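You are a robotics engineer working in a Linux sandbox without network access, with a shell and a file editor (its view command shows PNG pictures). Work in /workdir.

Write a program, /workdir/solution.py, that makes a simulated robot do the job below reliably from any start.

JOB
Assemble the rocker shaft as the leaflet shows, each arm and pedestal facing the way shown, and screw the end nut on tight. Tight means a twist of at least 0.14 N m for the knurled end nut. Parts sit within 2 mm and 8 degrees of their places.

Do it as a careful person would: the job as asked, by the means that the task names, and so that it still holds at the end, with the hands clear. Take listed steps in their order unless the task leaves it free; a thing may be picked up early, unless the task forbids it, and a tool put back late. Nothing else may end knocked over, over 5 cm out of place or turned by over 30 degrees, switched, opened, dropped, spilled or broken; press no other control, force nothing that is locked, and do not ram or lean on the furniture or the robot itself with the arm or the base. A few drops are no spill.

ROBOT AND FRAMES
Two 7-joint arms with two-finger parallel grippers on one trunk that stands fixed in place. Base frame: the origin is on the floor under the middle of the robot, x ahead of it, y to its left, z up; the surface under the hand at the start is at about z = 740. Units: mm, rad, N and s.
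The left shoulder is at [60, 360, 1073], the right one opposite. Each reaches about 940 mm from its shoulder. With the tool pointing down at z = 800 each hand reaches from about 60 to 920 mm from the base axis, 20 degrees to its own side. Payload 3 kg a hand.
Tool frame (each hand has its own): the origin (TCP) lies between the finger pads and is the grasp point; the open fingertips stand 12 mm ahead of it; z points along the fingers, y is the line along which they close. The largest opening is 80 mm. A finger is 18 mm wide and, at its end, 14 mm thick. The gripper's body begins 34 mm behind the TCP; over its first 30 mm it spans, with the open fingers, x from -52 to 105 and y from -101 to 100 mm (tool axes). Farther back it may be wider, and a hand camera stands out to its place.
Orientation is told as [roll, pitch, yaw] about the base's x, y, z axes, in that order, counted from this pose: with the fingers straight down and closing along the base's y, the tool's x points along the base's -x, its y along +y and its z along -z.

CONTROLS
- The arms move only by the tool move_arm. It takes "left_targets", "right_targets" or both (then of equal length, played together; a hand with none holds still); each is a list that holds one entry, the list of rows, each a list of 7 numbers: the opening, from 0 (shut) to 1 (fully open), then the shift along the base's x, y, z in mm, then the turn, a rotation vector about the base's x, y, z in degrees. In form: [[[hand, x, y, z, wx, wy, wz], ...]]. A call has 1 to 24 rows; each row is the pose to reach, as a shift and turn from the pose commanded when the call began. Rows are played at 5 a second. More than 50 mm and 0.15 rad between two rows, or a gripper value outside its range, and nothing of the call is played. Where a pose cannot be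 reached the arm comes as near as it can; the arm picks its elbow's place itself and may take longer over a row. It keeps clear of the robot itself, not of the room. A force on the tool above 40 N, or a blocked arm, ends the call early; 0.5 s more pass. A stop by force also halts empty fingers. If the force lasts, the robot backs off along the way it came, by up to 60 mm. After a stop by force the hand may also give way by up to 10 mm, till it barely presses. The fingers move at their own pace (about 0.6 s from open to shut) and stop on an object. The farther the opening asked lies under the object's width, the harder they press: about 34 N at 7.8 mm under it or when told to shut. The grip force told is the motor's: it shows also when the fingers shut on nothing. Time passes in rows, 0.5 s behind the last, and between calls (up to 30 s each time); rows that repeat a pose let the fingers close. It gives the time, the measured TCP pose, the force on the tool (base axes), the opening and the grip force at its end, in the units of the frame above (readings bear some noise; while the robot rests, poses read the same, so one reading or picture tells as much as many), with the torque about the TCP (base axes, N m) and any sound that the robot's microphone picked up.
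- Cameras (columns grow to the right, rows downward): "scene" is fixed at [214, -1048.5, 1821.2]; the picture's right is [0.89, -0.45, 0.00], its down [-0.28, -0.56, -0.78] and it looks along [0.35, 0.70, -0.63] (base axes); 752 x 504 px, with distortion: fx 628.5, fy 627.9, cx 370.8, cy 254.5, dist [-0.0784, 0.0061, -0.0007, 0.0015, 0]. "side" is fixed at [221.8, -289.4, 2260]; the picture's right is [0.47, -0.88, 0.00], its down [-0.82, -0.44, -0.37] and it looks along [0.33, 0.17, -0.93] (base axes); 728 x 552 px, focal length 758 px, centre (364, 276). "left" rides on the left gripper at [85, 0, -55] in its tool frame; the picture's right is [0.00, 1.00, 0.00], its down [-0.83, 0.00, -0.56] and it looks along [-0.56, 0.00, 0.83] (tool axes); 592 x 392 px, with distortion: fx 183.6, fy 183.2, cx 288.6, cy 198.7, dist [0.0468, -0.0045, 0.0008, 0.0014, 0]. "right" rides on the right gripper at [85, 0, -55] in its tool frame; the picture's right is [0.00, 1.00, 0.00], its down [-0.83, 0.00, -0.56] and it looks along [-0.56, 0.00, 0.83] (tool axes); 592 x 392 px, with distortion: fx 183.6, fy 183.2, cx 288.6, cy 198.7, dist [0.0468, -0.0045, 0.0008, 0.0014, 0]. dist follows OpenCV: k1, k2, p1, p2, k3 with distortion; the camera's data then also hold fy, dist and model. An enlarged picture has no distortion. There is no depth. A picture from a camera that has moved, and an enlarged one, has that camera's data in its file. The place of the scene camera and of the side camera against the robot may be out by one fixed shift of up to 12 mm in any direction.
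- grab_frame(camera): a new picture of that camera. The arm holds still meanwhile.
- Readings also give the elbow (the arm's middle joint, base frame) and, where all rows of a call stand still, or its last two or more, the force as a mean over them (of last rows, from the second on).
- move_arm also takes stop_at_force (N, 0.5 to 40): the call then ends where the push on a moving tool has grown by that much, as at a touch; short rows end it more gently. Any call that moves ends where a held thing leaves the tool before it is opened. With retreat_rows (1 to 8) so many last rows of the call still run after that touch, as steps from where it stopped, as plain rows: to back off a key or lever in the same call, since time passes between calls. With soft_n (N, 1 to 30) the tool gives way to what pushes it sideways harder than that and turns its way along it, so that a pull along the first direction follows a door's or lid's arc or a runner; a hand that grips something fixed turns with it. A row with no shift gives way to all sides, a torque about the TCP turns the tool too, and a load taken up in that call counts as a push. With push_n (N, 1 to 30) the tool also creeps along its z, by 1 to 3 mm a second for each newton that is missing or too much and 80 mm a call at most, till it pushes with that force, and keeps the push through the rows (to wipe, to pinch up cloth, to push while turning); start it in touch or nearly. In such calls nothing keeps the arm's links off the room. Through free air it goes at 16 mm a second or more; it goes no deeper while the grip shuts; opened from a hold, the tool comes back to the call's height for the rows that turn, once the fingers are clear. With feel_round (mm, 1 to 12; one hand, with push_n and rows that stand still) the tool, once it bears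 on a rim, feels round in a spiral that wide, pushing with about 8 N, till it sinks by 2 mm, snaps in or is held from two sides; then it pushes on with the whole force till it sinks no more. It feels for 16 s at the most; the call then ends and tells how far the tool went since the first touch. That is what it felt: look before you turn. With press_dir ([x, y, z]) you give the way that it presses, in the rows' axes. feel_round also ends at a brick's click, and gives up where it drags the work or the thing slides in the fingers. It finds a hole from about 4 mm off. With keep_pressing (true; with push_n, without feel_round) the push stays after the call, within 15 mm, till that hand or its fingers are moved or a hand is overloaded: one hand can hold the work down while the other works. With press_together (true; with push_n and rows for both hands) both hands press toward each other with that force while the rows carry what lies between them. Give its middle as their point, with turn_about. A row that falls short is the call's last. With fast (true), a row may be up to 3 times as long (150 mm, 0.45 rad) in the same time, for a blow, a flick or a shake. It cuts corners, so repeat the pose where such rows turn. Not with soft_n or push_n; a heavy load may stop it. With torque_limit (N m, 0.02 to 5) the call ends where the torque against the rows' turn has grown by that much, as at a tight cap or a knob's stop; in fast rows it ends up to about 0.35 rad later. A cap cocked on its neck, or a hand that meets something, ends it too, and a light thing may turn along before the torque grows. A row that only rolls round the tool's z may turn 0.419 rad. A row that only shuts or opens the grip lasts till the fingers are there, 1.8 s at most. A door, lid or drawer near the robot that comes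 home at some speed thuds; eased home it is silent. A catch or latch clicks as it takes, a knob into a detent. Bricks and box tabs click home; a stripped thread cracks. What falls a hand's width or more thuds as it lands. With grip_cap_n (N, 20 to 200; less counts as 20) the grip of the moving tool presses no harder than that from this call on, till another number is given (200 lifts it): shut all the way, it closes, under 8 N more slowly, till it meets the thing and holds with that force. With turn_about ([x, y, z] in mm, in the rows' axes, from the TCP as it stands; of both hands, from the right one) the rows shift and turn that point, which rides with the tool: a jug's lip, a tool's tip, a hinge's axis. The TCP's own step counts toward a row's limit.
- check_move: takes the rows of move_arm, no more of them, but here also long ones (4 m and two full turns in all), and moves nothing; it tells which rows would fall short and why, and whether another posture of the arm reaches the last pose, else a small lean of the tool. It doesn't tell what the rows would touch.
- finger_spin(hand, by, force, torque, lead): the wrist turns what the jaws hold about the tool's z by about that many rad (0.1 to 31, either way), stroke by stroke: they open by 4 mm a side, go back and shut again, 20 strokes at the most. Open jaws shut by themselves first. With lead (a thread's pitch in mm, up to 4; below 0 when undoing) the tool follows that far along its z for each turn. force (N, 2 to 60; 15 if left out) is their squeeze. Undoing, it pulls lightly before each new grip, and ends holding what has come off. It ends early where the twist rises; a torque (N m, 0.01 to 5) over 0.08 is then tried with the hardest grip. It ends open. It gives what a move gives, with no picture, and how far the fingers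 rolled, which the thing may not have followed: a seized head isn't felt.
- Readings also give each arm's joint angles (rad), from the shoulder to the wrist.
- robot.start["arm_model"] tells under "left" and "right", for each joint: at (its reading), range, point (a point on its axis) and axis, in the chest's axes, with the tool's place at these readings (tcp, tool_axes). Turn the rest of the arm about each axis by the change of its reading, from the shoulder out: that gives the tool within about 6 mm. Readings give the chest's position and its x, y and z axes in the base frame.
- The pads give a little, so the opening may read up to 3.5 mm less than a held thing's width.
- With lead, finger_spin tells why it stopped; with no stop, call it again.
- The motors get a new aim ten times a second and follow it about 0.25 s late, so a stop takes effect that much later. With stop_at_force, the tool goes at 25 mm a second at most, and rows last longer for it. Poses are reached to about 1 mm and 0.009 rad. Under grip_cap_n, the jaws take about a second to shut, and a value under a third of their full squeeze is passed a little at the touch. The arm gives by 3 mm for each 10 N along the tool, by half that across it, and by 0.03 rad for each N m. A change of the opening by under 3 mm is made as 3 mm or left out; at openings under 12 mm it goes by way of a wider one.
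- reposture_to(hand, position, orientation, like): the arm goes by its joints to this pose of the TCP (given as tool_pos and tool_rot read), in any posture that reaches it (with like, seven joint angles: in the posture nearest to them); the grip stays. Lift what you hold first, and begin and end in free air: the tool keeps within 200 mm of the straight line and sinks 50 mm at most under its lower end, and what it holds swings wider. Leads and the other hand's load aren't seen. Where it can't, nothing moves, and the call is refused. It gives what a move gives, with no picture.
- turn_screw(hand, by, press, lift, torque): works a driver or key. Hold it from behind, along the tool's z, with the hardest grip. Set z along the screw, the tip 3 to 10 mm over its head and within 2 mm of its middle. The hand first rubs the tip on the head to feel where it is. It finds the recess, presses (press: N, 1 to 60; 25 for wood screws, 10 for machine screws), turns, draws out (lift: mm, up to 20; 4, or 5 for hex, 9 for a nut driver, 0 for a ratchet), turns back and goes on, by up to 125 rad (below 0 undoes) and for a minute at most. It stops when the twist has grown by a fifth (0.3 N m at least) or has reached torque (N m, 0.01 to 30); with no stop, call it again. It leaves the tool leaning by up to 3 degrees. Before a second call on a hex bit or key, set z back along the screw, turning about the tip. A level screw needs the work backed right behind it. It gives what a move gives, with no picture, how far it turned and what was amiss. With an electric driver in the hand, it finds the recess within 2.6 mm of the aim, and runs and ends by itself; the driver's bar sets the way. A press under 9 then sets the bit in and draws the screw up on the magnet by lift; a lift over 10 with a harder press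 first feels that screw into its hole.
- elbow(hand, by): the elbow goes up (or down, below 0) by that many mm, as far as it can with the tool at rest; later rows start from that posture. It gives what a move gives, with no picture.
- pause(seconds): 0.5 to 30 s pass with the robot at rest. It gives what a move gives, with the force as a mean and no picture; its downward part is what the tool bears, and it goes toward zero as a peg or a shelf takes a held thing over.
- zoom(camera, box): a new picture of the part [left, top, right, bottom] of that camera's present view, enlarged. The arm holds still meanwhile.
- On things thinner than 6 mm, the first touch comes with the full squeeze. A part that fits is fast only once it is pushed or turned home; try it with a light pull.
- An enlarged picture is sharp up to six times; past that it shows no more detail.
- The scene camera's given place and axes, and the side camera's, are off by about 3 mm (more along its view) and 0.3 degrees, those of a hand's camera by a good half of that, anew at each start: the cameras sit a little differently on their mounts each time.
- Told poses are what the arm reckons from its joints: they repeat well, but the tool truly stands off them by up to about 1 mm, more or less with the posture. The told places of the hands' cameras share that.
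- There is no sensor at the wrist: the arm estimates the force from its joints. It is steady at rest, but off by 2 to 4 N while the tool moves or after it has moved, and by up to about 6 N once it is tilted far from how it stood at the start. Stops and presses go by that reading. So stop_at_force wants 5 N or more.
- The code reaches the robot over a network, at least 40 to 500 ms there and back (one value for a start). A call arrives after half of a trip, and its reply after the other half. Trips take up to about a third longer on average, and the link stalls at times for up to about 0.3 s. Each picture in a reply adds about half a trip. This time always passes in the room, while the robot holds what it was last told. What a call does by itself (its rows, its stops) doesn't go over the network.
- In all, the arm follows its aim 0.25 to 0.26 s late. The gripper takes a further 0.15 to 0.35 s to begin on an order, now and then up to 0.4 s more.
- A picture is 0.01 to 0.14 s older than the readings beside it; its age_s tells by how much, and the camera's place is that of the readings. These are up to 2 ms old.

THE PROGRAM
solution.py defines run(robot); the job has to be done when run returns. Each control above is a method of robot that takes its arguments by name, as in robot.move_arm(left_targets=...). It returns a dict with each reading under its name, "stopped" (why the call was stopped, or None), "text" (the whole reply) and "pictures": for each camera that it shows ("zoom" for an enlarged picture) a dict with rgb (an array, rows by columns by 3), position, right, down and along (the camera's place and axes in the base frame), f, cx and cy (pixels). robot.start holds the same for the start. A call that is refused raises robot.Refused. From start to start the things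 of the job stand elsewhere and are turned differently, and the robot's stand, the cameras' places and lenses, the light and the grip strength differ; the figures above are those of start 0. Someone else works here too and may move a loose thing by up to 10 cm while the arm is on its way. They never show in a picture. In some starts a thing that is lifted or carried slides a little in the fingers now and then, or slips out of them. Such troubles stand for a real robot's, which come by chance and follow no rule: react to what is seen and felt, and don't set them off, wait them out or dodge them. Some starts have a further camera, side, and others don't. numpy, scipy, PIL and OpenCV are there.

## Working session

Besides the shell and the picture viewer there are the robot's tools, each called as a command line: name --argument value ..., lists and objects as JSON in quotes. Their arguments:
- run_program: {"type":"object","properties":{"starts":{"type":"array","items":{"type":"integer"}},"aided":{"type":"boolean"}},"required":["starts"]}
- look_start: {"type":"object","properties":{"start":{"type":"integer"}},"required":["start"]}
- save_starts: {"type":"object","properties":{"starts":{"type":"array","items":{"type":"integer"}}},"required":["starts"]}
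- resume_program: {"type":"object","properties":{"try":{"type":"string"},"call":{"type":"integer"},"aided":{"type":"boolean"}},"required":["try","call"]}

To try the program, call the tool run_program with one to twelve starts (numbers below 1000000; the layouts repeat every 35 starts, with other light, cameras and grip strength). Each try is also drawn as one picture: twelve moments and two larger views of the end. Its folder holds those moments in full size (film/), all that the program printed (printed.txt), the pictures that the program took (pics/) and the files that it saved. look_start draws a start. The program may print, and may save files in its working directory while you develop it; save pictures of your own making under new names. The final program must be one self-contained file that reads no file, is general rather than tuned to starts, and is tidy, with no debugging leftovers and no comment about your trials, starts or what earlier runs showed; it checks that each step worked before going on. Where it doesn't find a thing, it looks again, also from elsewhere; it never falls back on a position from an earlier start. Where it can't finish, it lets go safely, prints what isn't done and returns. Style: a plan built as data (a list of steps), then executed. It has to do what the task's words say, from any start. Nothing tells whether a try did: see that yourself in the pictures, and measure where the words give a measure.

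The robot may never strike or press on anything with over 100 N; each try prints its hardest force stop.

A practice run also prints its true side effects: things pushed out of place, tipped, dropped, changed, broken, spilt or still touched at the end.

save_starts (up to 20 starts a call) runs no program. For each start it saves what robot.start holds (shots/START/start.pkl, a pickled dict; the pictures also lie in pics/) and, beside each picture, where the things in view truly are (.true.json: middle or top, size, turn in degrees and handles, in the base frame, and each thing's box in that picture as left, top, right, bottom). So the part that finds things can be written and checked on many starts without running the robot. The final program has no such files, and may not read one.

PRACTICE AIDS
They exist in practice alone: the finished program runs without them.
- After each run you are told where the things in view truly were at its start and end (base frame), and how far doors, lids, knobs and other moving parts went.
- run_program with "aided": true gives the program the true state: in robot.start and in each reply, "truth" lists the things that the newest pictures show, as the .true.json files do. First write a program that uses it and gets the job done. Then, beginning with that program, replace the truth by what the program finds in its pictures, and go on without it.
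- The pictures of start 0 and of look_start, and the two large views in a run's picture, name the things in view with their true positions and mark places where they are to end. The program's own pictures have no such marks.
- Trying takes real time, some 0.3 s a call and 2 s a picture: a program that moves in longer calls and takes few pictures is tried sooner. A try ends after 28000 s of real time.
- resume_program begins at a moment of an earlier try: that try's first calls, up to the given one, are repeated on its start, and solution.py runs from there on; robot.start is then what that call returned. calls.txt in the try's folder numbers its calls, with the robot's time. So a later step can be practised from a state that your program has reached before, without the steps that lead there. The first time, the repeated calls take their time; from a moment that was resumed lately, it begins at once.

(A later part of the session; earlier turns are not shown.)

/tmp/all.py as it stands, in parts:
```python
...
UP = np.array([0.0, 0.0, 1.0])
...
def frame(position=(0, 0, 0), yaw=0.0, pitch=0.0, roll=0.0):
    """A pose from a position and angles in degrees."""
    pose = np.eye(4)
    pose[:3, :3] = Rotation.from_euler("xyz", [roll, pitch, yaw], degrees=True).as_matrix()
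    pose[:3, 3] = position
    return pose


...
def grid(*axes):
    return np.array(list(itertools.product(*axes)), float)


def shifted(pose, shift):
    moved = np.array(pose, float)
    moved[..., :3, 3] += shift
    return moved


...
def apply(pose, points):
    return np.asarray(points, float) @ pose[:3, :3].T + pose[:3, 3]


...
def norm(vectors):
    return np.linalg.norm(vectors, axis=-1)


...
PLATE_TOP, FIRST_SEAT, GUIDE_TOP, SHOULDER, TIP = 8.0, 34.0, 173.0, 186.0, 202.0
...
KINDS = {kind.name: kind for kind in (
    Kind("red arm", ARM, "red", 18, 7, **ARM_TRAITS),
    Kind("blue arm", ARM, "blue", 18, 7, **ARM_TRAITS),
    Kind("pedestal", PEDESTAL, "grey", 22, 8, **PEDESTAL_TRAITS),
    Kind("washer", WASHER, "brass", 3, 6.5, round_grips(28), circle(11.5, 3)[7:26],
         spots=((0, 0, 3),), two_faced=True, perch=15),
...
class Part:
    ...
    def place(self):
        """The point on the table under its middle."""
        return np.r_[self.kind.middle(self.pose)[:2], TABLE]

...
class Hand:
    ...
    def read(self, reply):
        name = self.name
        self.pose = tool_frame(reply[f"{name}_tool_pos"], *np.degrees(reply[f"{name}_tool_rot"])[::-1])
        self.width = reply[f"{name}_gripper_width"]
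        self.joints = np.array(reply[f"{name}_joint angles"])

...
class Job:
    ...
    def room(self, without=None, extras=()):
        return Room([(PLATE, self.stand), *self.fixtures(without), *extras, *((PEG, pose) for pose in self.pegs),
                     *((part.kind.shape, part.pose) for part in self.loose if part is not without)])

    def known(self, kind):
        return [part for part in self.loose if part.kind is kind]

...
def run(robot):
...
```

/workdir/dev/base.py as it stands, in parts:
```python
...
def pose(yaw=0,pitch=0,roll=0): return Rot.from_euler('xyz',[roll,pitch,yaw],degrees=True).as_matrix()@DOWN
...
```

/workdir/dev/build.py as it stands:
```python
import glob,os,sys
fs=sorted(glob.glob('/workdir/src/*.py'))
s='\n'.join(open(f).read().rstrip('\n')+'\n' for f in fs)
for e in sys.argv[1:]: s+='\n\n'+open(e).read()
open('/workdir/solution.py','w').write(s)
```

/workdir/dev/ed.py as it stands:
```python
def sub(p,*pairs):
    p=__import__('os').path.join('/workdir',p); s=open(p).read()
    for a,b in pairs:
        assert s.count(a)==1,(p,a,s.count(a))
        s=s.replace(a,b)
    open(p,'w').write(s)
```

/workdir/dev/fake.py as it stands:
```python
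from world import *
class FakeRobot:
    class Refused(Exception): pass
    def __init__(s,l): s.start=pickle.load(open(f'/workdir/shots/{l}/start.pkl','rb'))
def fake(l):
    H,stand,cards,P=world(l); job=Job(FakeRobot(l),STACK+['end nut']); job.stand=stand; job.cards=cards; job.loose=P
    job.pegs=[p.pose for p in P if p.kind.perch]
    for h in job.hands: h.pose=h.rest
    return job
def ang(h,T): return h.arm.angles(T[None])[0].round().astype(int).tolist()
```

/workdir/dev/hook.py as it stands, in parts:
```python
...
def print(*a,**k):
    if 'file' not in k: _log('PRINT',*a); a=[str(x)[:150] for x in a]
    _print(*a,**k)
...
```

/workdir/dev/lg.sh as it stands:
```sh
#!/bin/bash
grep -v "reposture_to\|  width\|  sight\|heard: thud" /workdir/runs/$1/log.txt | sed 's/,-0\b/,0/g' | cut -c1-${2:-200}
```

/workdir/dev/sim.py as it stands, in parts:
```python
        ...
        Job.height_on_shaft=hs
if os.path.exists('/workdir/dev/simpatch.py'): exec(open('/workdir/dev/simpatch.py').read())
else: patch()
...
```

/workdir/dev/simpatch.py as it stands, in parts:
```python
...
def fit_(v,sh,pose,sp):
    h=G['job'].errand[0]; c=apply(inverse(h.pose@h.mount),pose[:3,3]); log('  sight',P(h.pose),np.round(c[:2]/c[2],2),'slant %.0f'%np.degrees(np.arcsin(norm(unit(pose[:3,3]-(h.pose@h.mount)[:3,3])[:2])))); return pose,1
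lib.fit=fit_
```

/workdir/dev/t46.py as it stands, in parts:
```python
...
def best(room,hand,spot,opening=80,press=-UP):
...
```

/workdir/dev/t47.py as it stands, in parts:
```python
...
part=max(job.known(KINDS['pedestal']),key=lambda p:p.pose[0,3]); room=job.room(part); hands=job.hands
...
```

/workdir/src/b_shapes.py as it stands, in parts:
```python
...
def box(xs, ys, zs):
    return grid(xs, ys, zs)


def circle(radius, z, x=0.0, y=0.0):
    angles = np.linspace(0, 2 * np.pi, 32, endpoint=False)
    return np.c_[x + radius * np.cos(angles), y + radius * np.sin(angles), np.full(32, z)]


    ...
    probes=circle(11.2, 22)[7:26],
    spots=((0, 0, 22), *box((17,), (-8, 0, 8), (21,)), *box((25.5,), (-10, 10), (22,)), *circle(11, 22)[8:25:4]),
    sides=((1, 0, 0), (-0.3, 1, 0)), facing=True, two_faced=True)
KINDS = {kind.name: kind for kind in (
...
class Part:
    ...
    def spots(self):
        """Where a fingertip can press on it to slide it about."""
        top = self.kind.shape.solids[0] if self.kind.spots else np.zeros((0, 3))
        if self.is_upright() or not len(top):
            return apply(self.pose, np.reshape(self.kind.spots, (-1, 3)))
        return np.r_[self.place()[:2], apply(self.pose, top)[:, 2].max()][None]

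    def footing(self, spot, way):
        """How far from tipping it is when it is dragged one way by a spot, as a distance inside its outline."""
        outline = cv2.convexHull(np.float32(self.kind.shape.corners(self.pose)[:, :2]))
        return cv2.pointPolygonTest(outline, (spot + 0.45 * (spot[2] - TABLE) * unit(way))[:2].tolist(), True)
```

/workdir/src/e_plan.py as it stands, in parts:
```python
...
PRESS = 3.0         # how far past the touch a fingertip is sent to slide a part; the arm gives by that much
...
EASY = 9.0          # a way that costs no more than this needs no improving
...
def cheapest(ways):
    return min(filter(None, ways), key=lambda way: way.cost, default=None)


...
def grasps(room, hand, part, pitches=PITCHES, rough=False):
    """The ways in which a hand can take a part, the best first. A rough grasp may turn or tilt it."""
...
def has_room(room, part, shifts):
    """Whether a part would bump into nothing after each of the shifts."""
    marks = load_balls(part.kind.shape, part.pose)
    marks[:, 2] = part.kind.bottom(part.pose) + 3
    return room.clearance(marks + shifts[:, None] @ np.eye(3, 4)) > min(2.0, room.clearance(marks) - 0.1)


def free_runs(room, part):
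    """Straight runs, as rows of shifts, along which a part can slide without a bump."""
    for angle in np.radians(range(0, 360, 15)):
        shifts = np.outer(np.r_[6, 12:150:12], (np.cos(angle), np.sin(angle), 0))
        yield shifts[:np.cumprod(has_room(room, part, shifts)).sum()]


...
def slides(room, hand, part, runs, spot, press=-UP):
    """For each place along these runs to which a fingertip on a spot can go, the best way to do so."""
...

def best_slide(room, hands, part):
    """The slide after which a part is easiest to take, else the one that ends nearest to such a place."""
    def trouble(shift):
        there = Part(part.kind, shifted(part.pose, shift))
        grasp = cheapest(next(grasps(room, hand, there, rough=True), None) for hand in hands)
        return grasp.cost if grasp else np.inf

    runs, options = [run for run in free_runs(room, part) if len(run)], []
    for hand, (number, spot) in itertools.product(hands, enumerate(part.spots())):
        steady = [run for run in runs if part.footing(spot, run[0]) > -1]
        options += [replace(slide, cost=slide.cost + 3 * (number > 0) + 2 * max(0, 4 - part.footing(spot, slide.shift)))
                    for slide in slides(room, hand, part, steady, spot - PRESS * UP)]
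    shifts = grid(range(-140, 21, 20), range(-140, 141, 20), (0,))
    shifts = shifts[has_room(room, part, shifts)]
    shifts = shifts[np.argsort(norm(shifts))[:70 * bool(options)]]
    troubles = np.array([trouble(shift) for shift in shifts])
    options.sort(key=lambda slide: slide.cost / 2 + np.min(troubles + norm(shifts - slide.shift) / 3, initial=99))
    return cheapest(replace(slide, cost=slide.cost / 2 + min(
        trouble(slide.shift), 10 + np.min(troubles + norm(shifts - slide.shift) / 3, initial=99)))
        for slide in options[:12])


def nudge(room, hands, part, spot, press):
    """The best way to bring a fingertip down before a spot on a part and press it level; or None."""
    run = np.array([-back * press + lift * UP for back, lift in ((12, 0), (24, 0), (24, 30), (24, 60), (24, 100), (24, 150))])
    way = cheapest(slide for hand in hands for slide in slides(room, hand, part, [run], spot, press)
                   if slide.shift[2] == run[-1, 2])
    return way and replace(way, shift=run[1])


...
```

View /workdir/shots/24/pics/000_scene.png

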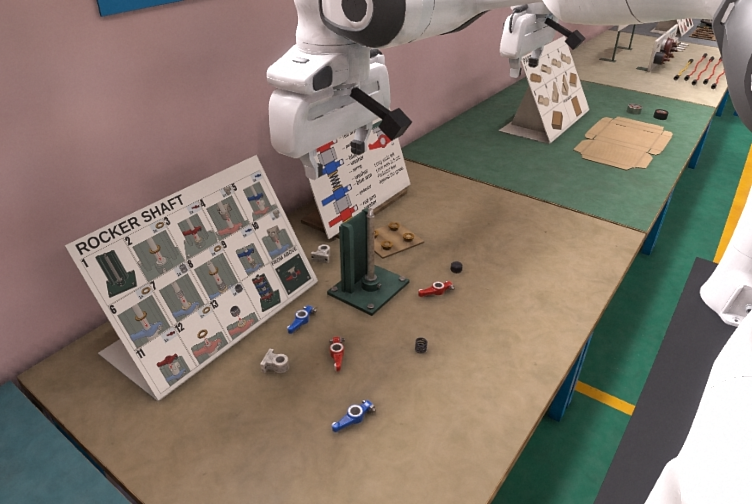

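```bash
cd /workdir; python3 - <<'EOF'
import sys; sys.path.insert(0,'dev')
from ed import sub
sub('src/b_shapes.py',
('*box((17,), (-8, 0, 8), (21,)), *box((25.5,), (-10, 10), (22,)), *circle(11, 22)[8:25:4]),',
 '*box((17,), (-8, 0, 8), (21,)), *box((25.5,), (-10, 10), (22,)),\n           *circle(11, 22)[[5, 7, 10, 13, 16, 19, 22, 25, 27]]),'))
sub('src/e_plan.py',
('''    for hand, (number, spot) in itertools.product(hands, enumerate(part.spots())):
        steady = [run for run in runs if part.footing(spot, run[0]) > -1]
        options += [replace(slide, cost=slide.cost + 3 * (number > 0) + 2 * max(0, 4 - part.footing(spot, slide.shift)))
                    for slide in slides(room, hand, part, steady, spot - PRESS * UP)]
''','''    for number, spot in enumerate(part.spots()):
        steady = [run for run in runs if part.footing(spot, run[0]) > -1]
        options += [replace(slide, cost=slide.cost + 3 * (number > 0) + 2 * max(0, 4 - part.footing(spot, slide.shift)))
                    for hand in hands for slide in slides(room, hand, part, steady, spot - (2 if number == 0 else 0) * UP)]
        if any(slide.cost < 2 * EASY and slide.shift[0] < -20 for slide in options):
            break
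'''))
EOF
cd dev; OMP_NUM_THREADS=1 python3 sim.py 24 25; grep -h "SLIDE\|ASIDE\|PRINT" /tmp/sim_24_0.txt /tmp/sim_25_0.txt | cut -c1-200 | head -30
```

```text
L24/0 ok aside 2 slides [4, 2, 5, 6, 4, 2, 6, 3, 4, 2, 9] troubles 1 worst -99 calls 362 cpu 269
L25/0 ok aside 1 slides [5, 7, 17, 18] troubles 0 worst -99 calls 269 cpu 83
ASIDE blue arm left (50,163,759|-69,0,7) cost 9.0 clear 5 20 (-240,-71,759|-9,0,0)
SLIDE pedestal (165,-40,740|109,0,0) right (136,-31,811|-9,-35,64) [-3.  5.  0.] cost 52.8 clear 4
SLIDE pedestal (174,-23,740|109,0,0) right (144,-6,804|171,45,-65) [-0. -6.  0.] cost 54.2 clear 2
SLIDE pedestal (175,-28,740|109,0,0) right (140,-13,810|-1,-37,61) [ 3. -5.  0.] cost 52.8 clear 5
SLIDE pedestal (178,-34,740|109,0,0) right (146,-20,808|1,-37,55) [-3.  5.  0.] cost 54.0 clear 6
SLIDE pedestal (175,-29,740|109,0,0) right (146,-10,804|170,45,-63) [ 2. -6.  0.] cost 53.9 clear 4
SLIDE pedestal (177,-35,740|109,0,0) right (171,-85,781|11,-38,-6) [ 3. -5.  0.] cost 55.9 clear 2
SLIDE pedestal (180,-40,740|109,0,0) right (177,-96,782|-168,39,7) [-2.  6.  0.] cost 50.1 clear 6
SLIDE pedestal (178,-34,740|109,0,0) right (148,-14,803|171,46,-62) [-2. -6.  0.] cost 56.6 clear 3
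PRINT thread pedestal - the pedestal lies where no hand can take it
SLIDE pedestal (176,-40,740|109,0,0) right (171,-90,782|-169,35,6) [-3.  5.  0.] cost 52.8 clear 4
SLIDE pedestal (173,-34,740|109,0,0) right (170,-79,780|-168,37,4) [-12. -46.   0.] cost 47.7 clear 2
SLIDE pedestal (160,-81,740|109,0,0) right (164,-130,779|4,-27,-5) [-46.  12.   0.] cost 14.8 clear 9
ASIDE pedestal right (112,-70,764|100,-9,-14) cost 11.6 clear 7 20 (-188,-60,764|160,-9,0)
SLIDE pedestal (172,-6,740|-107,0,0) right (184,-24,812|-54,29,60) [-31. -18.   0.] cost 45.7 clear 5
SLIDE pedestal (141,-25,740|-107,0,0) right (145,5,807|168,14,-44) [-23.  -6.   0.] cost 23.6 clear 7
SLIDE pedestal (118,-31,740|-107,0,0) right (120,6,802|179,9,-36) [-0. -6.  0.] cost 22.0 clear 17
SLIDE pedestal (118,-37,740|-107,0,0) right (154,-30,803|-61,26,39) [-8. -8.  0.] cost 16.4 clear 18
ASIDE pedestal right (109,-49,764|-89,30,14) cost 12.6 clear 3 20 (-256,28,764|1,30,0)
```

```bash
cd /workdir/dev; python3 - <<'EOF'
from ed import sub
sub('dev/simpatch.py',('; return pose,1','; return shifted(G["job"].stand,SHOULDER*UP),1'))
EOF
cat > t50.py <<'EOF'
from t46 import *
job=fake(24); part=max(job.known(KINDS['pedestal']),key=lambda p:p.pose[0,3]); room=job.room(part); h=job.hands[1]
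for s in ((6,9.2,22),(2,11,22),(-6,9,22),(0,0,21)):
    spot=apply(part.pose,s); print(s,[ (a,round(part.footing(spot,frame(yaw=a)[:3,0]))) for a in (-75,-90,-105,-120,180,150,120)])
    for d in ((0,0),(0,-8),(0,-16),(-4,-8),(-8,0),(-7,4),(-14,8)): print('   ',d,best(room,h,spot+(*d,0)))
EOF
OMP_NUM_THREADS=1 python3 t50.py | cut -c1-150
```

```text
(6, 9.2, 22) [(-75, 3), (-90, 1), (-105, -1), (-120, -2), (180, -1), (150, 3), (120, 8)]
    (0, 0)  r [-7, -37, 66] c 2.7; r [-158, 71, -52] c -0.8; r [-131, 68, -27] c -1.5;
    (0, -8)  r [-6, -35, 60] c 7.5; r [10, -39, -7] c 4.6;
    (0, -16)  r [-3, -33, 54] c 11.6; r [4, -35, -5] c 9.4;
    (-4, -8)  r [-5, -32, 59] c 9.2; r [9, -36, -5] c 8.4;
    (-8, 0)  r [16, -38, -7] c 6.2; r [-6, -32, 64] c 4.8;
    (-7, 4)  r [16, -40, -7] c 3.1; r [-5, -34, 65] c 2.4; r [-180, 62, -74] c -0.3;
    (-14, 8)  r [17, -37, -3] c 6.9; r [-5, -31, 66] c 2.4; r [-172, 57, -70] c 1.3;
(2, 11, 22) [(-75, 0), (-90, -2), (-105, -4), (-120, -5), (180, -4), (150, 0), (120, 5)]
    (0, 0)  r [-6, -35, 61] c 5.3; r [14, -40, -9] c 2.8; r [-158, 69, -51] c 0.3;
    (0, -8)  r [-5, -34, 57] c 9.9; r [8, -37, -6] c 8.5;
    (0, -16)  r [-1, -33, 52] c 12.0; r [4, -34, -4] c 10.0;
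    (-4, -8)  r [-2, -32, 54] c 10.9; r [8, -35, -6] c 10.6;
    (-8, 0)  r [15, -36, -8] c 8.0; r [-4, -31, 62] c 6.9;
    (-7, 4)  r [15, -37, -6] c 7.3; r [-5, -32, 63] c 5.6;
    (-14, 8)  r [16, -35, -4] c 10.0; r [-5, -30, 64] c 4.1; r [-171, 55, -69] c 2.6;
(-6, 9, 22) [(-75, -5), (-90, -6), (-105, -6), (-120, -7), (180, -4), (150, 0), (120, 5)]
    (0, 0)  r [-7, -36, 59] c 7.8;
    (0, -8)  r [-5, -35, 53] c 9.9; r [5, -37, -6] c 7.1;
    (0, -16)  r [-5, -33, 49] c 12.9;
    (-4, -8)  r [-2, -33, 53] c 11.0; r [4, -36, -5] c 9.7;
    (-8, 0)  r [-3, -32, 56] c 9.8; r [5, -35, -3] c 9.1;
    (-7, 4)  r [-4, -33, 60] c 8.4; r [12, -38, -7] c 6.9;
    (-14, 8)  r [14, -35, -5] c 10.3; r [-4, -30, 60] c 7.9;
(0, 0, 21) [(-75, 4), (-90, 4), (-105, 5), (-120, 4), (180, 6), (150, 10), (120, 15)]
    (0, 0)  r [161, 42, -69] c -1.9;
    (0, -8)  r [162, 42, -66] c 0.5;
    (0, -16)  r [-10, -38, 61] c 2.8; r [170, 44, -64] c 1.8;
    (-4, -8)  r [-12, -36, 64] c 3.1; r [171, 43, -67] c 0.9;
    (-8, 0)  r [-10, -37, 65] c 2.2; r [172, 42, -70] c -0.9; r [-154, 73, -47] c -1.8;
    (-7, 4)  r [172, 42, -69] c -1.2; r [-13, -38, 69] c -3.2; r [-157, 74, -50] c -3.6;
    (-14, 8)  r [-8, -36, 68] c 0.3; r [-156, 67, -53] c -1.5; r [-112, 72, -7] c -2.8;
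```

```bash
cd /workdir; python3 - <<'EOF'
import re
s=open('src/e_plan.py').read()
a=s.index('def best_slide'); b=s.index('def nudge')
s=s[:a]+'''def steady_slides(room, hands, part):
    """The slides that do not tip a part over: by its middle or, if those are cramped, by other spots too."""
    runs, found = [run for run in free_runs(room, part) if len(run)], []
    for number, spot in enumerate(part.spots()):
        steady = [run for run in runs if part.footing(spot, run[0]) > -1]
        for hand in hands:
            for slide in slides(room, hand, part, steady, spot - 2 * (number == 0) * UP):
                slide.cost += 3 * (number > 0) + 2 * max(0, 4 - part.footing(spot, slide.shift))
                found.append(slide)
        if any(slide.cost < 2 * EASY and slide.shift[0] < -20 for slide in found):
            break
    return found


def best_slide(room, hands, part):
    """The slide after which a part is easiest to take, else the one that gets nearest to such a place."""
    def trouble(shift):
        there = Part(part.kind, shifted(part.pose, shift))
        grasp = cheapest(next(grasps(room, hand, there, rough=True), None) for hand in hands)
        return grasp.cost if grasp else np.inf

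    def left_to_do(shift):
        return np.min(troubles + norm(shifts - shift) / 3, initial=99)

    def prospect(shift):
        return left_to_do(shift) + 3 * max(0, 3 + left_to_do(shift) - left_to_do(0))

    options = steady_slides(room, hands, part)
    shifts = grid(range(-140, 21, 20), range(-140, 141, 20), (0,))
    shifts = shifts[has_room(room, part, shifts)]
    shifts = shifts[np.argsort(norm(shifts))[:70 * bool(options)]]
    troubles = np.array([trouble(shift) for shift in shifts])
    options.sort(key=lambda slide: slide.cost / 2 + prospect(slide.shift))
    return cheapest(replace(slide, cost=slide.cost / 2 + min(trouble(slide.shift), 10 + prospect(slide.shift)))
                    for slide in options[:12])


'''+s[b:]
open('src/e_plan.py','w').write(s)
EOF
cd dev; OMP_NUM_THREADS=1 python3 sim.py 24 25; grep -h "SLIDE\|ASIDE\|PRINT" /tmp/sim_24_0.txt /tmp/sim_25_0.txt | cut -c1-200 | head -30
```

```text
L24/0 ok aside 2 slides [3, 3, 2, 15] troubles 0 worst -99 calls 300 cpu 133
L25/0 ok aside 1 slides [5, 7, 10, 14] troubles 0 worst -99 calls 269 cpu 105
ASIDE blue arm left (50,163,759|-69,0,7) cost 9.0 clear 5 20 (-240,-71,759|-9,0,0)
SLIDE pedestal (165,-40,740|109,0,0) right (131,-23,810|-4,-37,60) [  6. -23.   0.] cost 54.5 clear 3
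SLIDE pedestal (172,-63,740|109,0,0) right (150,-51,809|-10,-36,57) [-17.  17.   0.] cost 46.9 clear 3
SLIDE pedestal (156,-46,740|109,0,0) right (150,-79,778|11,-36,-3) [-16. -58.   0.] cost 25.7 clear 2
SLIDE pedestal (140,-104,740|109,0,0) right (134,-154,782|-6,-24,-9) [-31.  18.   0.] cost 14.3 clear 15
ASIDE pedestal right (107,-89,765|-80,20,14) cost 9.3 clear 6 20 (-297,29,765|10,20,-0)
SLIDE pedestal (172,-6,740|-107,0,0) right (184,-24,812|-54,29,60) [-31. -18.   0.] cost 45.7 clear 5
SLIDE pedestal (141,-25,740|-107,0,0) right (145,5,807|168,14,-44) [-23.  -6.   0.] cost 23.6 clear 7
SLIDE pedestal (118,-31,740|-107,0,0) right (145,-22,808|127,-21,-49) [-12.  -3.   0.] cost 19.2 clear 10
SLIDE pedestal (107,-34,740|-107,0,0) right (111,1,802|174,1,-37) [-0. -6.  0.] cost 17.5 clear 14
ASIDE pedestal right (106,-45,764|-89,42,14) cost 14.8 clear 3 20 (-255,28,764|1,42,-0)
```

```bash
cd /workdir; python3 dev/build.py dev/hook.py
```

```text
(no output)
```

run_program --starts '[164,165,169,170,171,172,173,174]' --aided true

```text
start 164: the program ran to its end; ended at 2003 s after 638 calls; force stops 0; side effects: none; picture: runs/029_start164/film.png
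truly, at the start (base frame, mm): shaft washer middle [815.0, -156.0, 756.0], turned -118.0 degrees; red rocker arm middle [648.0, 267.0, 749.0], turned -46.0 degrees; shaft pedestal middle [883.0, 38.0, 751.0], turned 19.0 degrees; blue rocker arm middle [535.0, 367.0, 749.0], turned -100.0 degrees; shaft washer middle [836.0, -96.0, 756.0], turned -107.0 degrees; spacer spring middle [534.0, 162.0, 752.0], turned -84.0 degrees; shaft washer middle [758.0, -136.0, 756.0], turned -110.0 degrees; blue rocker arm middle [767.0, 239.0, 749.0], turned -78.0 degrees; shaft pedestal middle [721.0, 355.0, 751.0], turned -69.0 degrees; red rocker arm middle [600.0, -4.0, 749.0], turned -117.0 degrees; shaft washer middle [780.0, -76.0, 756.0], turned -116.0 degrees; knurled end nut middle [606.0, -102.0, 749.0], turned 121.0 degrees
truly, at the end (base frame, mm): shaft washer middle [720.0, 70.0, 863.0], turned -122.0 degrees; red rocker arm middle [718.0, 76.0, 914.0], turned -93.0 degrees; shaft pedestal middle [728.0, 70.0, 894.0], turned -92.0 degrees; blue rocker arm middle [718.0, 76.0, 874.0], turned -92.0 degrees; shaft washer middle [720.0, 69.0, 924.0], turned -53.0 degrees; spacer spring middle [720.0, 69.0, 850.0], turned -74.0 degrees; shaft washer middle [720.0, 70.0, 775.0], turned -100.0 degrees; blue rocker arm middle [719.0, 76.0, 826.0], turned -92.0 degrees; shaft pedestal middle [728.0, 70.0, 806.0], turned -92.0 degrees; red rocker arm middle [718.0, 76.0, 786.0], turned -93.0 degrees; shaft washer middle [720.0, 70.0, 836.0], turned -106.0 degrees; knurled end nut middle [720.0, 70.0, 936.0], turned 121.0 degrees
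thread red arm - the red arm slipped from the fingers
thread blue arm - the blue arm slipped from the fingers
thread pedestal - the pedestal slipped from the fingers
screw_on end nut - the end nut has not come tight on its seat
screw_on end nut - the end nut has not come tight on its seat
Done: the rocker shaft is assembled and its nut is tight.
real 1703 s

start 165: the program ran to its end; ended at 969 s after 497 calls; force stops 0; side effects: none; picture: runs/029_start165/film.png
truly, at the start (base frame, mm): shaft washer middle [808.0, -225.0, 756.0], turned -108.0 degrees; red rocker arm middle [529.0, 297.0, 749.0], turned 64.0 degrees; shaft pedestal middle [574.0, 82.0, 751.0], turned -38.0 degrees; blue rocker arm middle [734.0, 155.0, 749.0], turned -163.0 degrees; shaft washer middle [819.0, -162.0, 756.0], turned -97.0 degrees; spacer spring middle [668.0, -147.0, 752.0], turned 163.0 degrees; shaft washer middle [748.0, -215.0, 756.0], turned -100.0 degrees; blue rocker arm middle [765.0, 241.0, 749.0], turned 102.0 degrees; shaft pedestal middle [890.0, -44.0, 751.0], turned 163.0 degrees; red rocker arm middle [618.0, 271.0, 749.0], turned 177.0 degrees; shaft washer middle [760.0, -152.0, 756.0], turned -106.0 degrees; knurled end nut middle [584.0, -19.0, 749.0], turned 66.0 degrees
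truly, at the end (base frame, mm): shaft washer middle [720.0, -30.0, 836.0], turned -107.0 degrees; red rocker arm middle [718.0, -24.0, 914.0], turned -91.0 degrees; shaft pedestal middle [728.0, -30.0, 806.0], turned -91.0 degrees; blue rocker arm middle [718.0, -24.0, 826.0], turned -91.0 degrees; shaft washer middle [720.0, -30.0, 924.0], turned -97.0 degrees; spacer spring middle [720.0, -31.0, 850.0], turned 95.0 degrees; shaft washer middle [720.0, -30.0, 775.0], turned -102.0 degrees; blue rocker arm middle [718.0, -24.0, 874.0], turned -90.0 degrees; shaft pedestal middle [728.0, -30.0, 894.0], turned -91.0 degrees; red rocker arm middle [718.0, -24.0, 786.0], turned -92.0 degrees; shaft washer middle [720.0, -30.0, 863.0], turned -80.0 degrees; knurled end nut middle [720.0, -30.0, 936.0], turned 68.0 degrees
thread blue arm - the jaws did not shut on the blue arm
thread blue arm - the blue arm slipped from the fingers
Done: the rocker shaft is assembled and its nut is tight.
real 855 s

start 169: the program ran to its end; ended at 868 s after 428 calls; force stops 0; side effects: none; picture: runs/029_start169/film.png
truly, at the start (base frame, mm): shaft washer middle [788.0, -80.0, 756.0], turned -109.0 degrees; red rocker arm middle [587.0, 356.0, 749.0], turned 71.0 degrees; shaft pedestal middle [566.0, 88.0, 751.0], turned 8.0 degrees; blue rocker arm middle [428.0, 254.0, 749.0], turned 47.0 degrees; shaft washer middle [800.0, -18.0, 756.0], turned -98.0 degrees; spacer spring middle [600.0, -98.0, 752.0], turned -36.0 degrees; shaft washer middle [729.0, -69.0, 756.0], turned -101.0 degrees; blue rocker arm middle [527.0, -61.0, 749.0], turned 94.0 degrees; shaft pedestal middle [636.0, 251.0, 751.0], turned -5.0 degrees; red rocker arm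 middle [819.0, 137.0, 749.0], turned -179.0 degrees; shaft washer middle [742.0, -6.0, 756.0], turned -107.0 degrees; knurled end nut middle [610.0, -153.0, 749.0], turned 135.0 degrees
truly, at the end (base frame, mm): shaft washer middle [670.0, 120.0, 863.0], turned -101.0 degrees; red rocker arm middle [668.0, 126.0, 914.0], turned -90.0 degrees; shaft pedestal middle [678.0, 120.0, 894.0], turned -93.0 degrees; blue rocker arm middle [669.0, 126.0, 874.0], turned -93.0 degrees; shaft washer middle [670.0, 120.0, 924.0], turned -38.0 degrees; spacer spring middle [671.0, 120.0, 850.0], turned -29.0 degrees; shaft washer middle [670.0, 120.0, 836.0], turned -101.0 degrees; blue rocker arm middle [668.0, 126.0, 826.0], turned -90.0 degrees; shaft pedestal middle [678.0, 120.0, 806.0], turned -93.0 degrees; red rocker arm middle [668.0, 126.0, 786.0], turned -88.0 degrees; shaft washer middle [670.0, 120.0, 775.0], turned -108.0 degrees; knurled end nut middle [670.0, 120.0, 936.0], turned 135.0 degrees
thread blue arm - the blue arm slipped from the fingers
Done: the rocker shaft is assembled and its nut is tight.
real 770 s

start 170: the program ran to its end; ended at 727 s after 439 calls; force stops 0; side effects: none; picture: runs/029_start170/film.png
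truly, at the start (base frame, mm): shaft washer middle [810.0, -277.0, 756.0], turned -114.0 degrees; red rocker arm middle [816.0, 104.0, 749.0], turned -86.0 degrees; shaft pedestal middle [584.0, 197.0, 751.0], turned -165.0 degrees; blue rocker arm middle [639.0, 104.0, 749.0], turned 54.0 degrees; shaft washer middle [828.0, -215.0, 756.0], turned -103.0 degrees; spacer spring middle [543.0, -102.0, 752.0], turned -7.0 degrees; shaft washer middle [752.0, -260.0, 756.0], turned -106.0 degrees; blue rocker arm middle [611.0, -96.0, 749.0], turned 60.0 degrees; shaft pedestal middle [828.0, 4.0, 751.0], turned 178.0 degrees; red rocker arm middle [669.0, 227.0, 749.0], turned 60.0 degrees; shaft washer middle [770.0, -199.0, 756.0], turned -112.0 degrees; knurled end nut middle [835.0, -109.0, 749.0], turned -170.0 degrees
truly, at the end (base frame, mm): shaft washer middle [720.0, -30.0, 836.0], turned -116.0 degrees; red rocker arm middle [718.0, -24.0, 914.0], turned -91.0 degrees; shaft pedestal middle [728.0, -31.0, 894.0], turned -91.0 degrees; blue rocker arm middle [719.0, -24.0, 826.0], turned -101.0 degrees; shaft washer middle [720.0, -30.0, 863.0], turned -102.0 degrees; spacer spring middle [720.0, -30.0, 850.0], turned -20.0 degrees; shaft washer middle [720.0, -30.0, 775.0], turned -105.0 degrees; blue rocker arm middle [718.0, -24.0, 874.0], turned -91.0 degrees; shaft pedestal middle [728.0, -30.0, 806.0], turned -89.0 degrees; red rocker arm middle [718.0, -24.0, 786.0], turned -85.0 degrees; shaft washer middle [801.0, -303.0, 747.0], turned 60.0 degrees; knurled end nut middle [499.0, 0.0, 749.0], turned -24.0 degrees
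thread washer - the washer slipped from the fingers
thread washer - the washer lies where no hand can take it
thread washer - the washer lies where no hand can take it
thread washer - the washer lies where no hand can take it
thread washer - the washer lies where no hand can take it
thread washer - the washer lies where no hand can take it
thread washer - the washer lies where no hand can take it
Not done: thread washer, square_arms, screw_on end nut, square_arms, withdraw
real 673 s

start 171: the program ran to its end; ended at 816 s after 430 calls; force stops 0; side effects: none; picture: runs/029_start171/film.png
truly, at the start (base frame, mm): shaft washer middle [732.0, -172.0, 756.0], turned -115.0 degrees; red rocker arm middle [624.0, 263.0, 749.0], turned 74.0 degrees; shaft pedestal middle [819.0, 69.0, 751.0], turned 71.0 degrees; blue rocker arm middle [597.0, 428.0, 749.0], turned -94.0 degrees; shaft washer middle [751.0, -111.0, 756.0], turned -104.0 degrees; spacer spring middle [553.0, -143.0, 752.0], turned -10.0 degrees; shaft washer middle [674.0, -155.0, 756.0], turned -107.0 degrees; blue rocker arm middle [685.0, 303.0, 749.0], turned -88.0 degrees; shaft pedestal middle [730.0, 217.0, 751.0], turned 67.0 degrees; red rocker arm middle [555.0, 6.0, 749.0], turned -113.0 degrees; shaft washer middle [693.0, -94.0, 756.0], turned -113.0 degrees; knurled end nut middle [512.0, 133.0, 749.0], turned -73.0 degrees; washer rack middle [712.0, -133.0, 749.0], turned -107.0 degrees
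truly, at the end (base frame, mm): shaft washer middle [670.0, 69.0, 863.0], turned -119.0 degrees; red rocker arm middle [668.0, 76.0, 914.0], turned -93.0 degrees; shaft pedestal middle [678.0, 70.0, 894.0], turned -91.0 degrees; blue rocker arm middle [668.0, 76.0, 826.0], turned -89.0 degrees; shaft washer middle [671.0, 70.0, 836.0], turned -106.0 degrees; spacer spring middle [671.0, 70.0, 850.0], turned -15.0 degrees; shaft washer middle [670.0, 70.0, 924.0], turned -109.0 degrees; blue rocker arm middle [668.0, 76.0, 874.0], turned -93.0 degrees; shaft pedestal middle [678.0, 69.0, 806.0], turned -92.0 degrees; red rocker arm middle [668.0, 76.0, 786.0], turned -90.0 degrees; shaft washer middle [670.0, 70.0, 775.0], turned 38.0 degrees; knurled end nut middle [670.0, 70.0, 936.0], turned -73.0 degrees
Done: the rocker shaft is assembled and its nut is tight.
real 788 s

start 172: the program ran to its end; ended at 1031 s after 439 calls; force stops 0; side effects: none; picture: runs/029_start172/film.png
truly, at the start (base frame, mm): shaft washer middle [799.0, -70.0, 756.0], turned -95.0 degrees; red rocker arm middle [522.0, 398.0, 749.0], turned 78.0 degrees; shaft pedestal middle [774.0, 210.0, 751.0], turned 25.0 degrees; blue rocker arm middle [555.0, 195.0, 749.0], turned 95.0 degrees; shaft washer middle [796.0, -6.0, 756.0], turned -84.0 degrees; spacer spring middle [563.0, 98.0, 752.0], turned -156.0 degrees; shaft washer middle [739.0, -73.0, 756.0], turned -87.0 degrees; blue rocker arm middle [644.0, 286.0, 749.0], turned -140.0 degrees; shaft pedestal middle [733.0, 387.0, 751.0], turned 161.0 degrees; red rocker arm middle [855.0, 77.0, 749.0], turned -1.0 degrees; shaft washer middle [736.0, -9.0, 756.0], turned -93.0 degrees; knurled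 end nut middle [567.0, -113.0, 749.0], turned -8.0 degrees
truly, at the end (base frame, mm): shaft washer middle [670.0, 120.0, 863.0], turned -95.0 degrees; red rocker arm middle [668.0, 126.0, 914.0], turned -92.0 degrees; shaft pedestal middle [678.0, 120.0, 894.0], turned -92.0 degrees; blue rocker arm middle [668.0, 126.0, 874.0], turned -90.0 degrees; shaft washer middle [670.0, 120.0, 924.0], turned -25.0 degrees; spacer spring middle [670.0, 121.0, 850.0], turned -142.0 degrees; shaft washer middle [670.0, 120.0, 836.0], turned -88.0 degrees; blue rocker arm middle [667.0, 126.0, 826.0], turned -88.0 degrees; shaft pedestal middle [678.0, 121.0, 806.0], turned -88.0 degrees; red rocker arm middle [667.0, 126.0, 786.0], turned -88.0 degrees; shaft washer middle [670.0, 120.0, 775.0], turned -99.0 degrees; knurled end nut middle [670.0, 120.0, 936.0], turned -8.0 degrees
Done: the rocker shaft is assembled and its nut is tight.
real 887 s

start 173: the program ran to its end; ended at 1162 s after 513 calls; force stops 0; side effects: none; picture: runs/029_start173/film.png
truly, at the start (base frame, mm): shaft washer middle [794.0, -97.0, 756.0], turned -84.0 degrees; red rocker arm middle [451.0, 260.0, 749.0], turned -124.0 degrees; shaft pedestal middle [729.0, 386.0, 751.0], turned 85.0 degrees; blue rocker arm middle [635.0, 468.0, 749.0], turned -51.0 degrees; shaft washer middle [779.0, -35.0, 756.0], turned -73.0 degrees; spacer spring middle [706.0, 199.0, 752.0], turned 22.0 degrees; shaft washer middle [736.0, -112.0, 756.0], turned -76.0 degrees; blue rocker arm middle [800.0, 65.0, 749.0], turned 174.0 degrees; shaft pedestal middle [613.0, -60.0, 751.0], turned -147.0 degrees; red rocker arm middle [529.0, 136.0, 749.0], turned 62.0 degrees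; shaft washer middle [721.0, -49.0, 756.0], turned -82.0 degrees; knurled end nut middle [564.0, -212.0, 749.0], turned 42.0 degrees
truly, at the end (base frame, mm): shaft washer middle [670.0, 70.0, 863.0], turned -81.0 degrees; red rocker arm middle [668.0, 77.0, 914.0], turned -91.0 degrees; shaft pedestal middle [678.0, 70.0, 894.0], turned -90.0 degrees; blue rocker arm middle [668.0, 76.0, 826.0], turned -89.0 degrees; shaft washer middle [670.0, 70.0, 924.0], turned -43.0 degrees; spacer spring middle [670.0, 70.0, 850.0], turned -7.0 degrees; shaft washer middle [669.0, 70.0, 775.0], turned -77.0 degrees; blue rocker arm middle [668.0, 76.0, 874.0], turned -89.0 degrees; shaft pedestal middle [678.0, 70.0, 806.0], turned -89.0 degrees; red rocker arm middle [668.0, 76.0, 786.0], turned -90.0 degrees; shaft washer middle [670.0, 70.0, 836.0], turned -52.0 degrees; knurled end nut middle [670.0, 70.0, 936.0], turned 47.0 degrees
make_room - the jaws did not shut on the blue arm
thread blue arm - the left hand has no clear route
Done: the rocker shaft is assembled and its nut is tight.
real 985 s

start 174: the program ran to its end; ended at 876 s after 424 calls; force stops 0; side effects: none; picture: runs/029_start174/film.png
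truly, at the start (base frame, mm): shaft washer middle [806.0, -188.0, 756.0], turned -109.0 degrees; red rocker arm middle [600.0, 97.0, 749.0], turned -179.0 degrees; shaft pedestal middle [510.0, 309.0, 751.0], turned -72.0 degrees; blue rocker arm middle [485.0, 153.0, 749.0], turned 137.0 degrees; shaft washer middle [818.0, -125.0, 756.0], turned -98.0 degrees; spacer spring middle [577.0, -96.0, 752.0], turned -48.0 degrees; shaft washer middle [747.0, -176.0, 756.0], turned -101.0 degrees; blue rocker arm middle [655.0, 194.0, 749.0], turned 5.0 degrees; shaft pedestal middle [576.0, -15.0, 751.0], turned -179.0 degrees; red rocker arm middle [764.0, 205.0, 749.0], turned -54.0 degrees; shaft washer middle [760.0, -113.0, 756.0], turned -107.0 degrees; knurled end nut middle [651.0, -192.0, 749.0], turned -56.0 degrees
truly, at the end (base frame, mm): shaft washer middle [720.0, 20.0, 775.0], turned -139.0 degrees; red rocker arm middle [718.0, 26.0, 786.0], turned -92.0 degrees; shaft pedestal middle [728.0, 20.0, 894.0], turned -92.0 degrees; blue rocker arm middle [718.0, 26.0, 874.0], turned -91.0 degrees; shaft washer middle [720.0, 20.0, 924.0], turned -39.0 degrees; spacer spring middle [720.0, 19.0, 850.0], turned -48.0 degrees; shaft washer middle [721.0, 20.0, 836.0], turned -97.0 degrees; blue rocker arm middle [719.0, 26.0, 826.0], turned -92.0 degrees; shaft pedestal middle [728.0, 20.0, 806.0], turned -91.0 degrees; red rocker arm middle [718.0, 26.0, 914.0], turned -92.0 degrees; shaft washer middle [720.0, 20.0, 863.0], turned -77.0 degrees; knurled end nut middle [720.0, 20.0, 936.0], turned -56.0 degrees
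Done: the rocker shaft is assembled and its nut is tight.
real 810 s
```

```bash
cd /workdir/dev; bash lg.sh 029_start170 210 | tail -22; echo; bash lg.sh 029_start164 250 | grep -v "^ *[0-9]* c[0-9]*   \(load\|let go\)" | tail -32
```

```text
 642 c387   saw v047_top
 642 c387 look_over [420. -80. 740.]
 647 c396   saw v048_top red arm(411.7,-18.7,740.0|96,0,0)err(0.6,0.5,0|1) end nut(500.5,0.2,740.0|0,0,0)err(1.5,0.2,0|-0)
 653 c402   saw v049_top red arm(411.2,-17.9,740.0|96,0,0)err(0.2,0.4,0|1)
 653 c402 TAKE red arm left (411.2,-17.9,756.0|6,0,0) open 42.0 cost 8.8 to (720.0,-29.5,931.0|-90,0,0)
 675 c414   load v051_load [-0.5  0.   0.3] [ 0.  -0.8  0.7] share 0.89
 680 c416   let go (720.1,-29.1,932.2|-90,1,0) (720.1,-29.6,915.9|-0,0,0) F [1.5, -2.1, 0.6]
 690 c422   seat v052_stand red arm dz -0.2 turn -1 tilt 0
 706 c432   saw v053_top washer(805.7,-300.1,740.0|-0,0,0)err(4.7,2.9,-6|-0)
 706 c432 PRINT thread washer - the washer lies where no hand can take it
 706 c432 RECOVER ['(399.7,520.0,1099.9|-0,0,0)', '(801.3,-304.4,820.3|36,0,0)']
 716 c434 PRINT thread washer - the washer lies where no hand can take it
 716 c434 RECOVER ['(399.7,520.0,1099.9|-0,0,0)', '(801.3,-304.1,995.3|36,0,0)']
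 716 c434 PRINT thread washer - the washer lies where no hand can take it
 716 c434 RECOVER ['(399.7,520.0,1099.9|-0,0,0)', '(801.3,-304.1,995.3|36,0,0)']
 716 c434 PRINT thread washer - the washer lies where no hand can take it
 716 c434 RECOVER ['(399.7,520.0,1099.9|-0,0,0)', '(801.3,-304.1,995.3|36,0,0)']
 716 c434 PRINT thread washer - the washer lies where no hand can take it
 716 c434 RECOVER ['(399.7,520.0,1099.9|-0,0,0)', '(801.3,-304.1,995.3|36,0,0)']
 716 c434 PRINT thread washer - the washer lies where no hand can take it
 716 c434 RECOVER ['(399.7,520.0,1099.9|-0,0,0)', '(801.3,-304.1,995.3|36,0,0)']
 727 c439 PRINT Not done: thread washer, square_arms, screw_on end nut, square_arms, withdraw

1166 c587    stop: move_arm stopped in row 7 (left hand): the force on the tool changed by as much as was asked; the c ('l', [721.0, 70.1, 953.0], [1.6, 1.9, 3.5])
1166 c587   nut from (721.1,70.2,935.1|-0,0,0)
1230 c588    finger_spin ['fingers rolled: 19.722', 'strokes: 7']
1292 c589    finger_spin ['fingers rolled: 15.708', 'strokes: 6']
1364 c590    finger_spin ['fingers rolled: 15.708', 'strokes: 6']
1435 c591    finger_spin ['fingers rolled: 15.708', 'strokes: 6']
1506 c592    finger_spin ['fingers rolled: 15.708', 'strokes: 6']
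1507 c593   nut at (720.0,70.5,925.5|130,0,0) False 39.5
1521 c599   seat v071_stand end nut dz 1.3 turn -0 tilt 0
1521 c599 PRINT screw_on end nut - the end nut has not come tight on its seat
1521 c599 RECOVER ['(645.3,70.3,995.1|-0,0,0)', '(399.5,-519.9,1100.1|-0,0,0)']
1524 c602   seat v072_stand end nut dz 1.2 turn -0 tilt 0
1524 c602 TAKE end nut left (721.7,70.1,945.2|-0,0,0) open 42.0 cost 3.4 to (720.0,70.2,960.0|-0,0,0)
1532 c606   nut from (721.8,70.2,927.1|0,0,0)
1596 c607    finger_spin ['fingers rolled: 16.581', 'strokes: 6']
1667 c608    finger_spin ['fingers rolled: 15.708', 'strokes: 6']
1738 c609    finger_spin ['fingers rolled: 15.708', 'strokes: 6']
1808 c610    finger_spin ['fingers rolled: 15.708', 'strokes: 6']
1879 c611    finger_spin ['fingers rolled: 15.708', 'strokes: 6']
1881 c612   nut at (719.4,70.7,927.5|132,0,0) False 39.1
1893 c617   seat v073_stand end nut dz 1.4 turn 0 tilt 0
1893 c617 PRINT screw_on end nut - the end nut has not come tight on its seat
1893 c617 RECOVER ['(645.3,70.4,995.3|0,0,0)', '(399.5,-519.9,1100.1|-0,0,0)']
1896 c620   seat v074_stand end nut dz 1.3 turn -0 tilt 0
1896 c620 TAKE end nut left (721.6,70.4,945.3|-0,0,0) open 42.0 cost 3.4 to (720.0,70.2,960.0|-0,0,0)
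1904 c624   nut from (721.7,70.2,927.2|-0,0,0)
1981 c625    stop: finger_spin the twist at the wrist rose to the torque asked for ('l', [720.6, 70.3, 944.4], [0.1, 0.2, 1.5])
1981 c625    finger_spin ['fingers rolled: 17.296', 'strokes: 8', 'stopped: the twist at the wrist rose to the torque asked for']
1983 c626   nut at (720.6,70.3,926.4|-94,0,0) True 39.1
1990 c630   seat v075_stand end nut dz 1.5 turn -0 tilt 0
1993 c633   arms v076_stand [-1.5, -0.6, -1.2, -1.8] true [-3.0, -2.0, -2.0, -3.0]
2003 c638 PRINT Done: the rocker shaft is assembled and its nut is tight.
```

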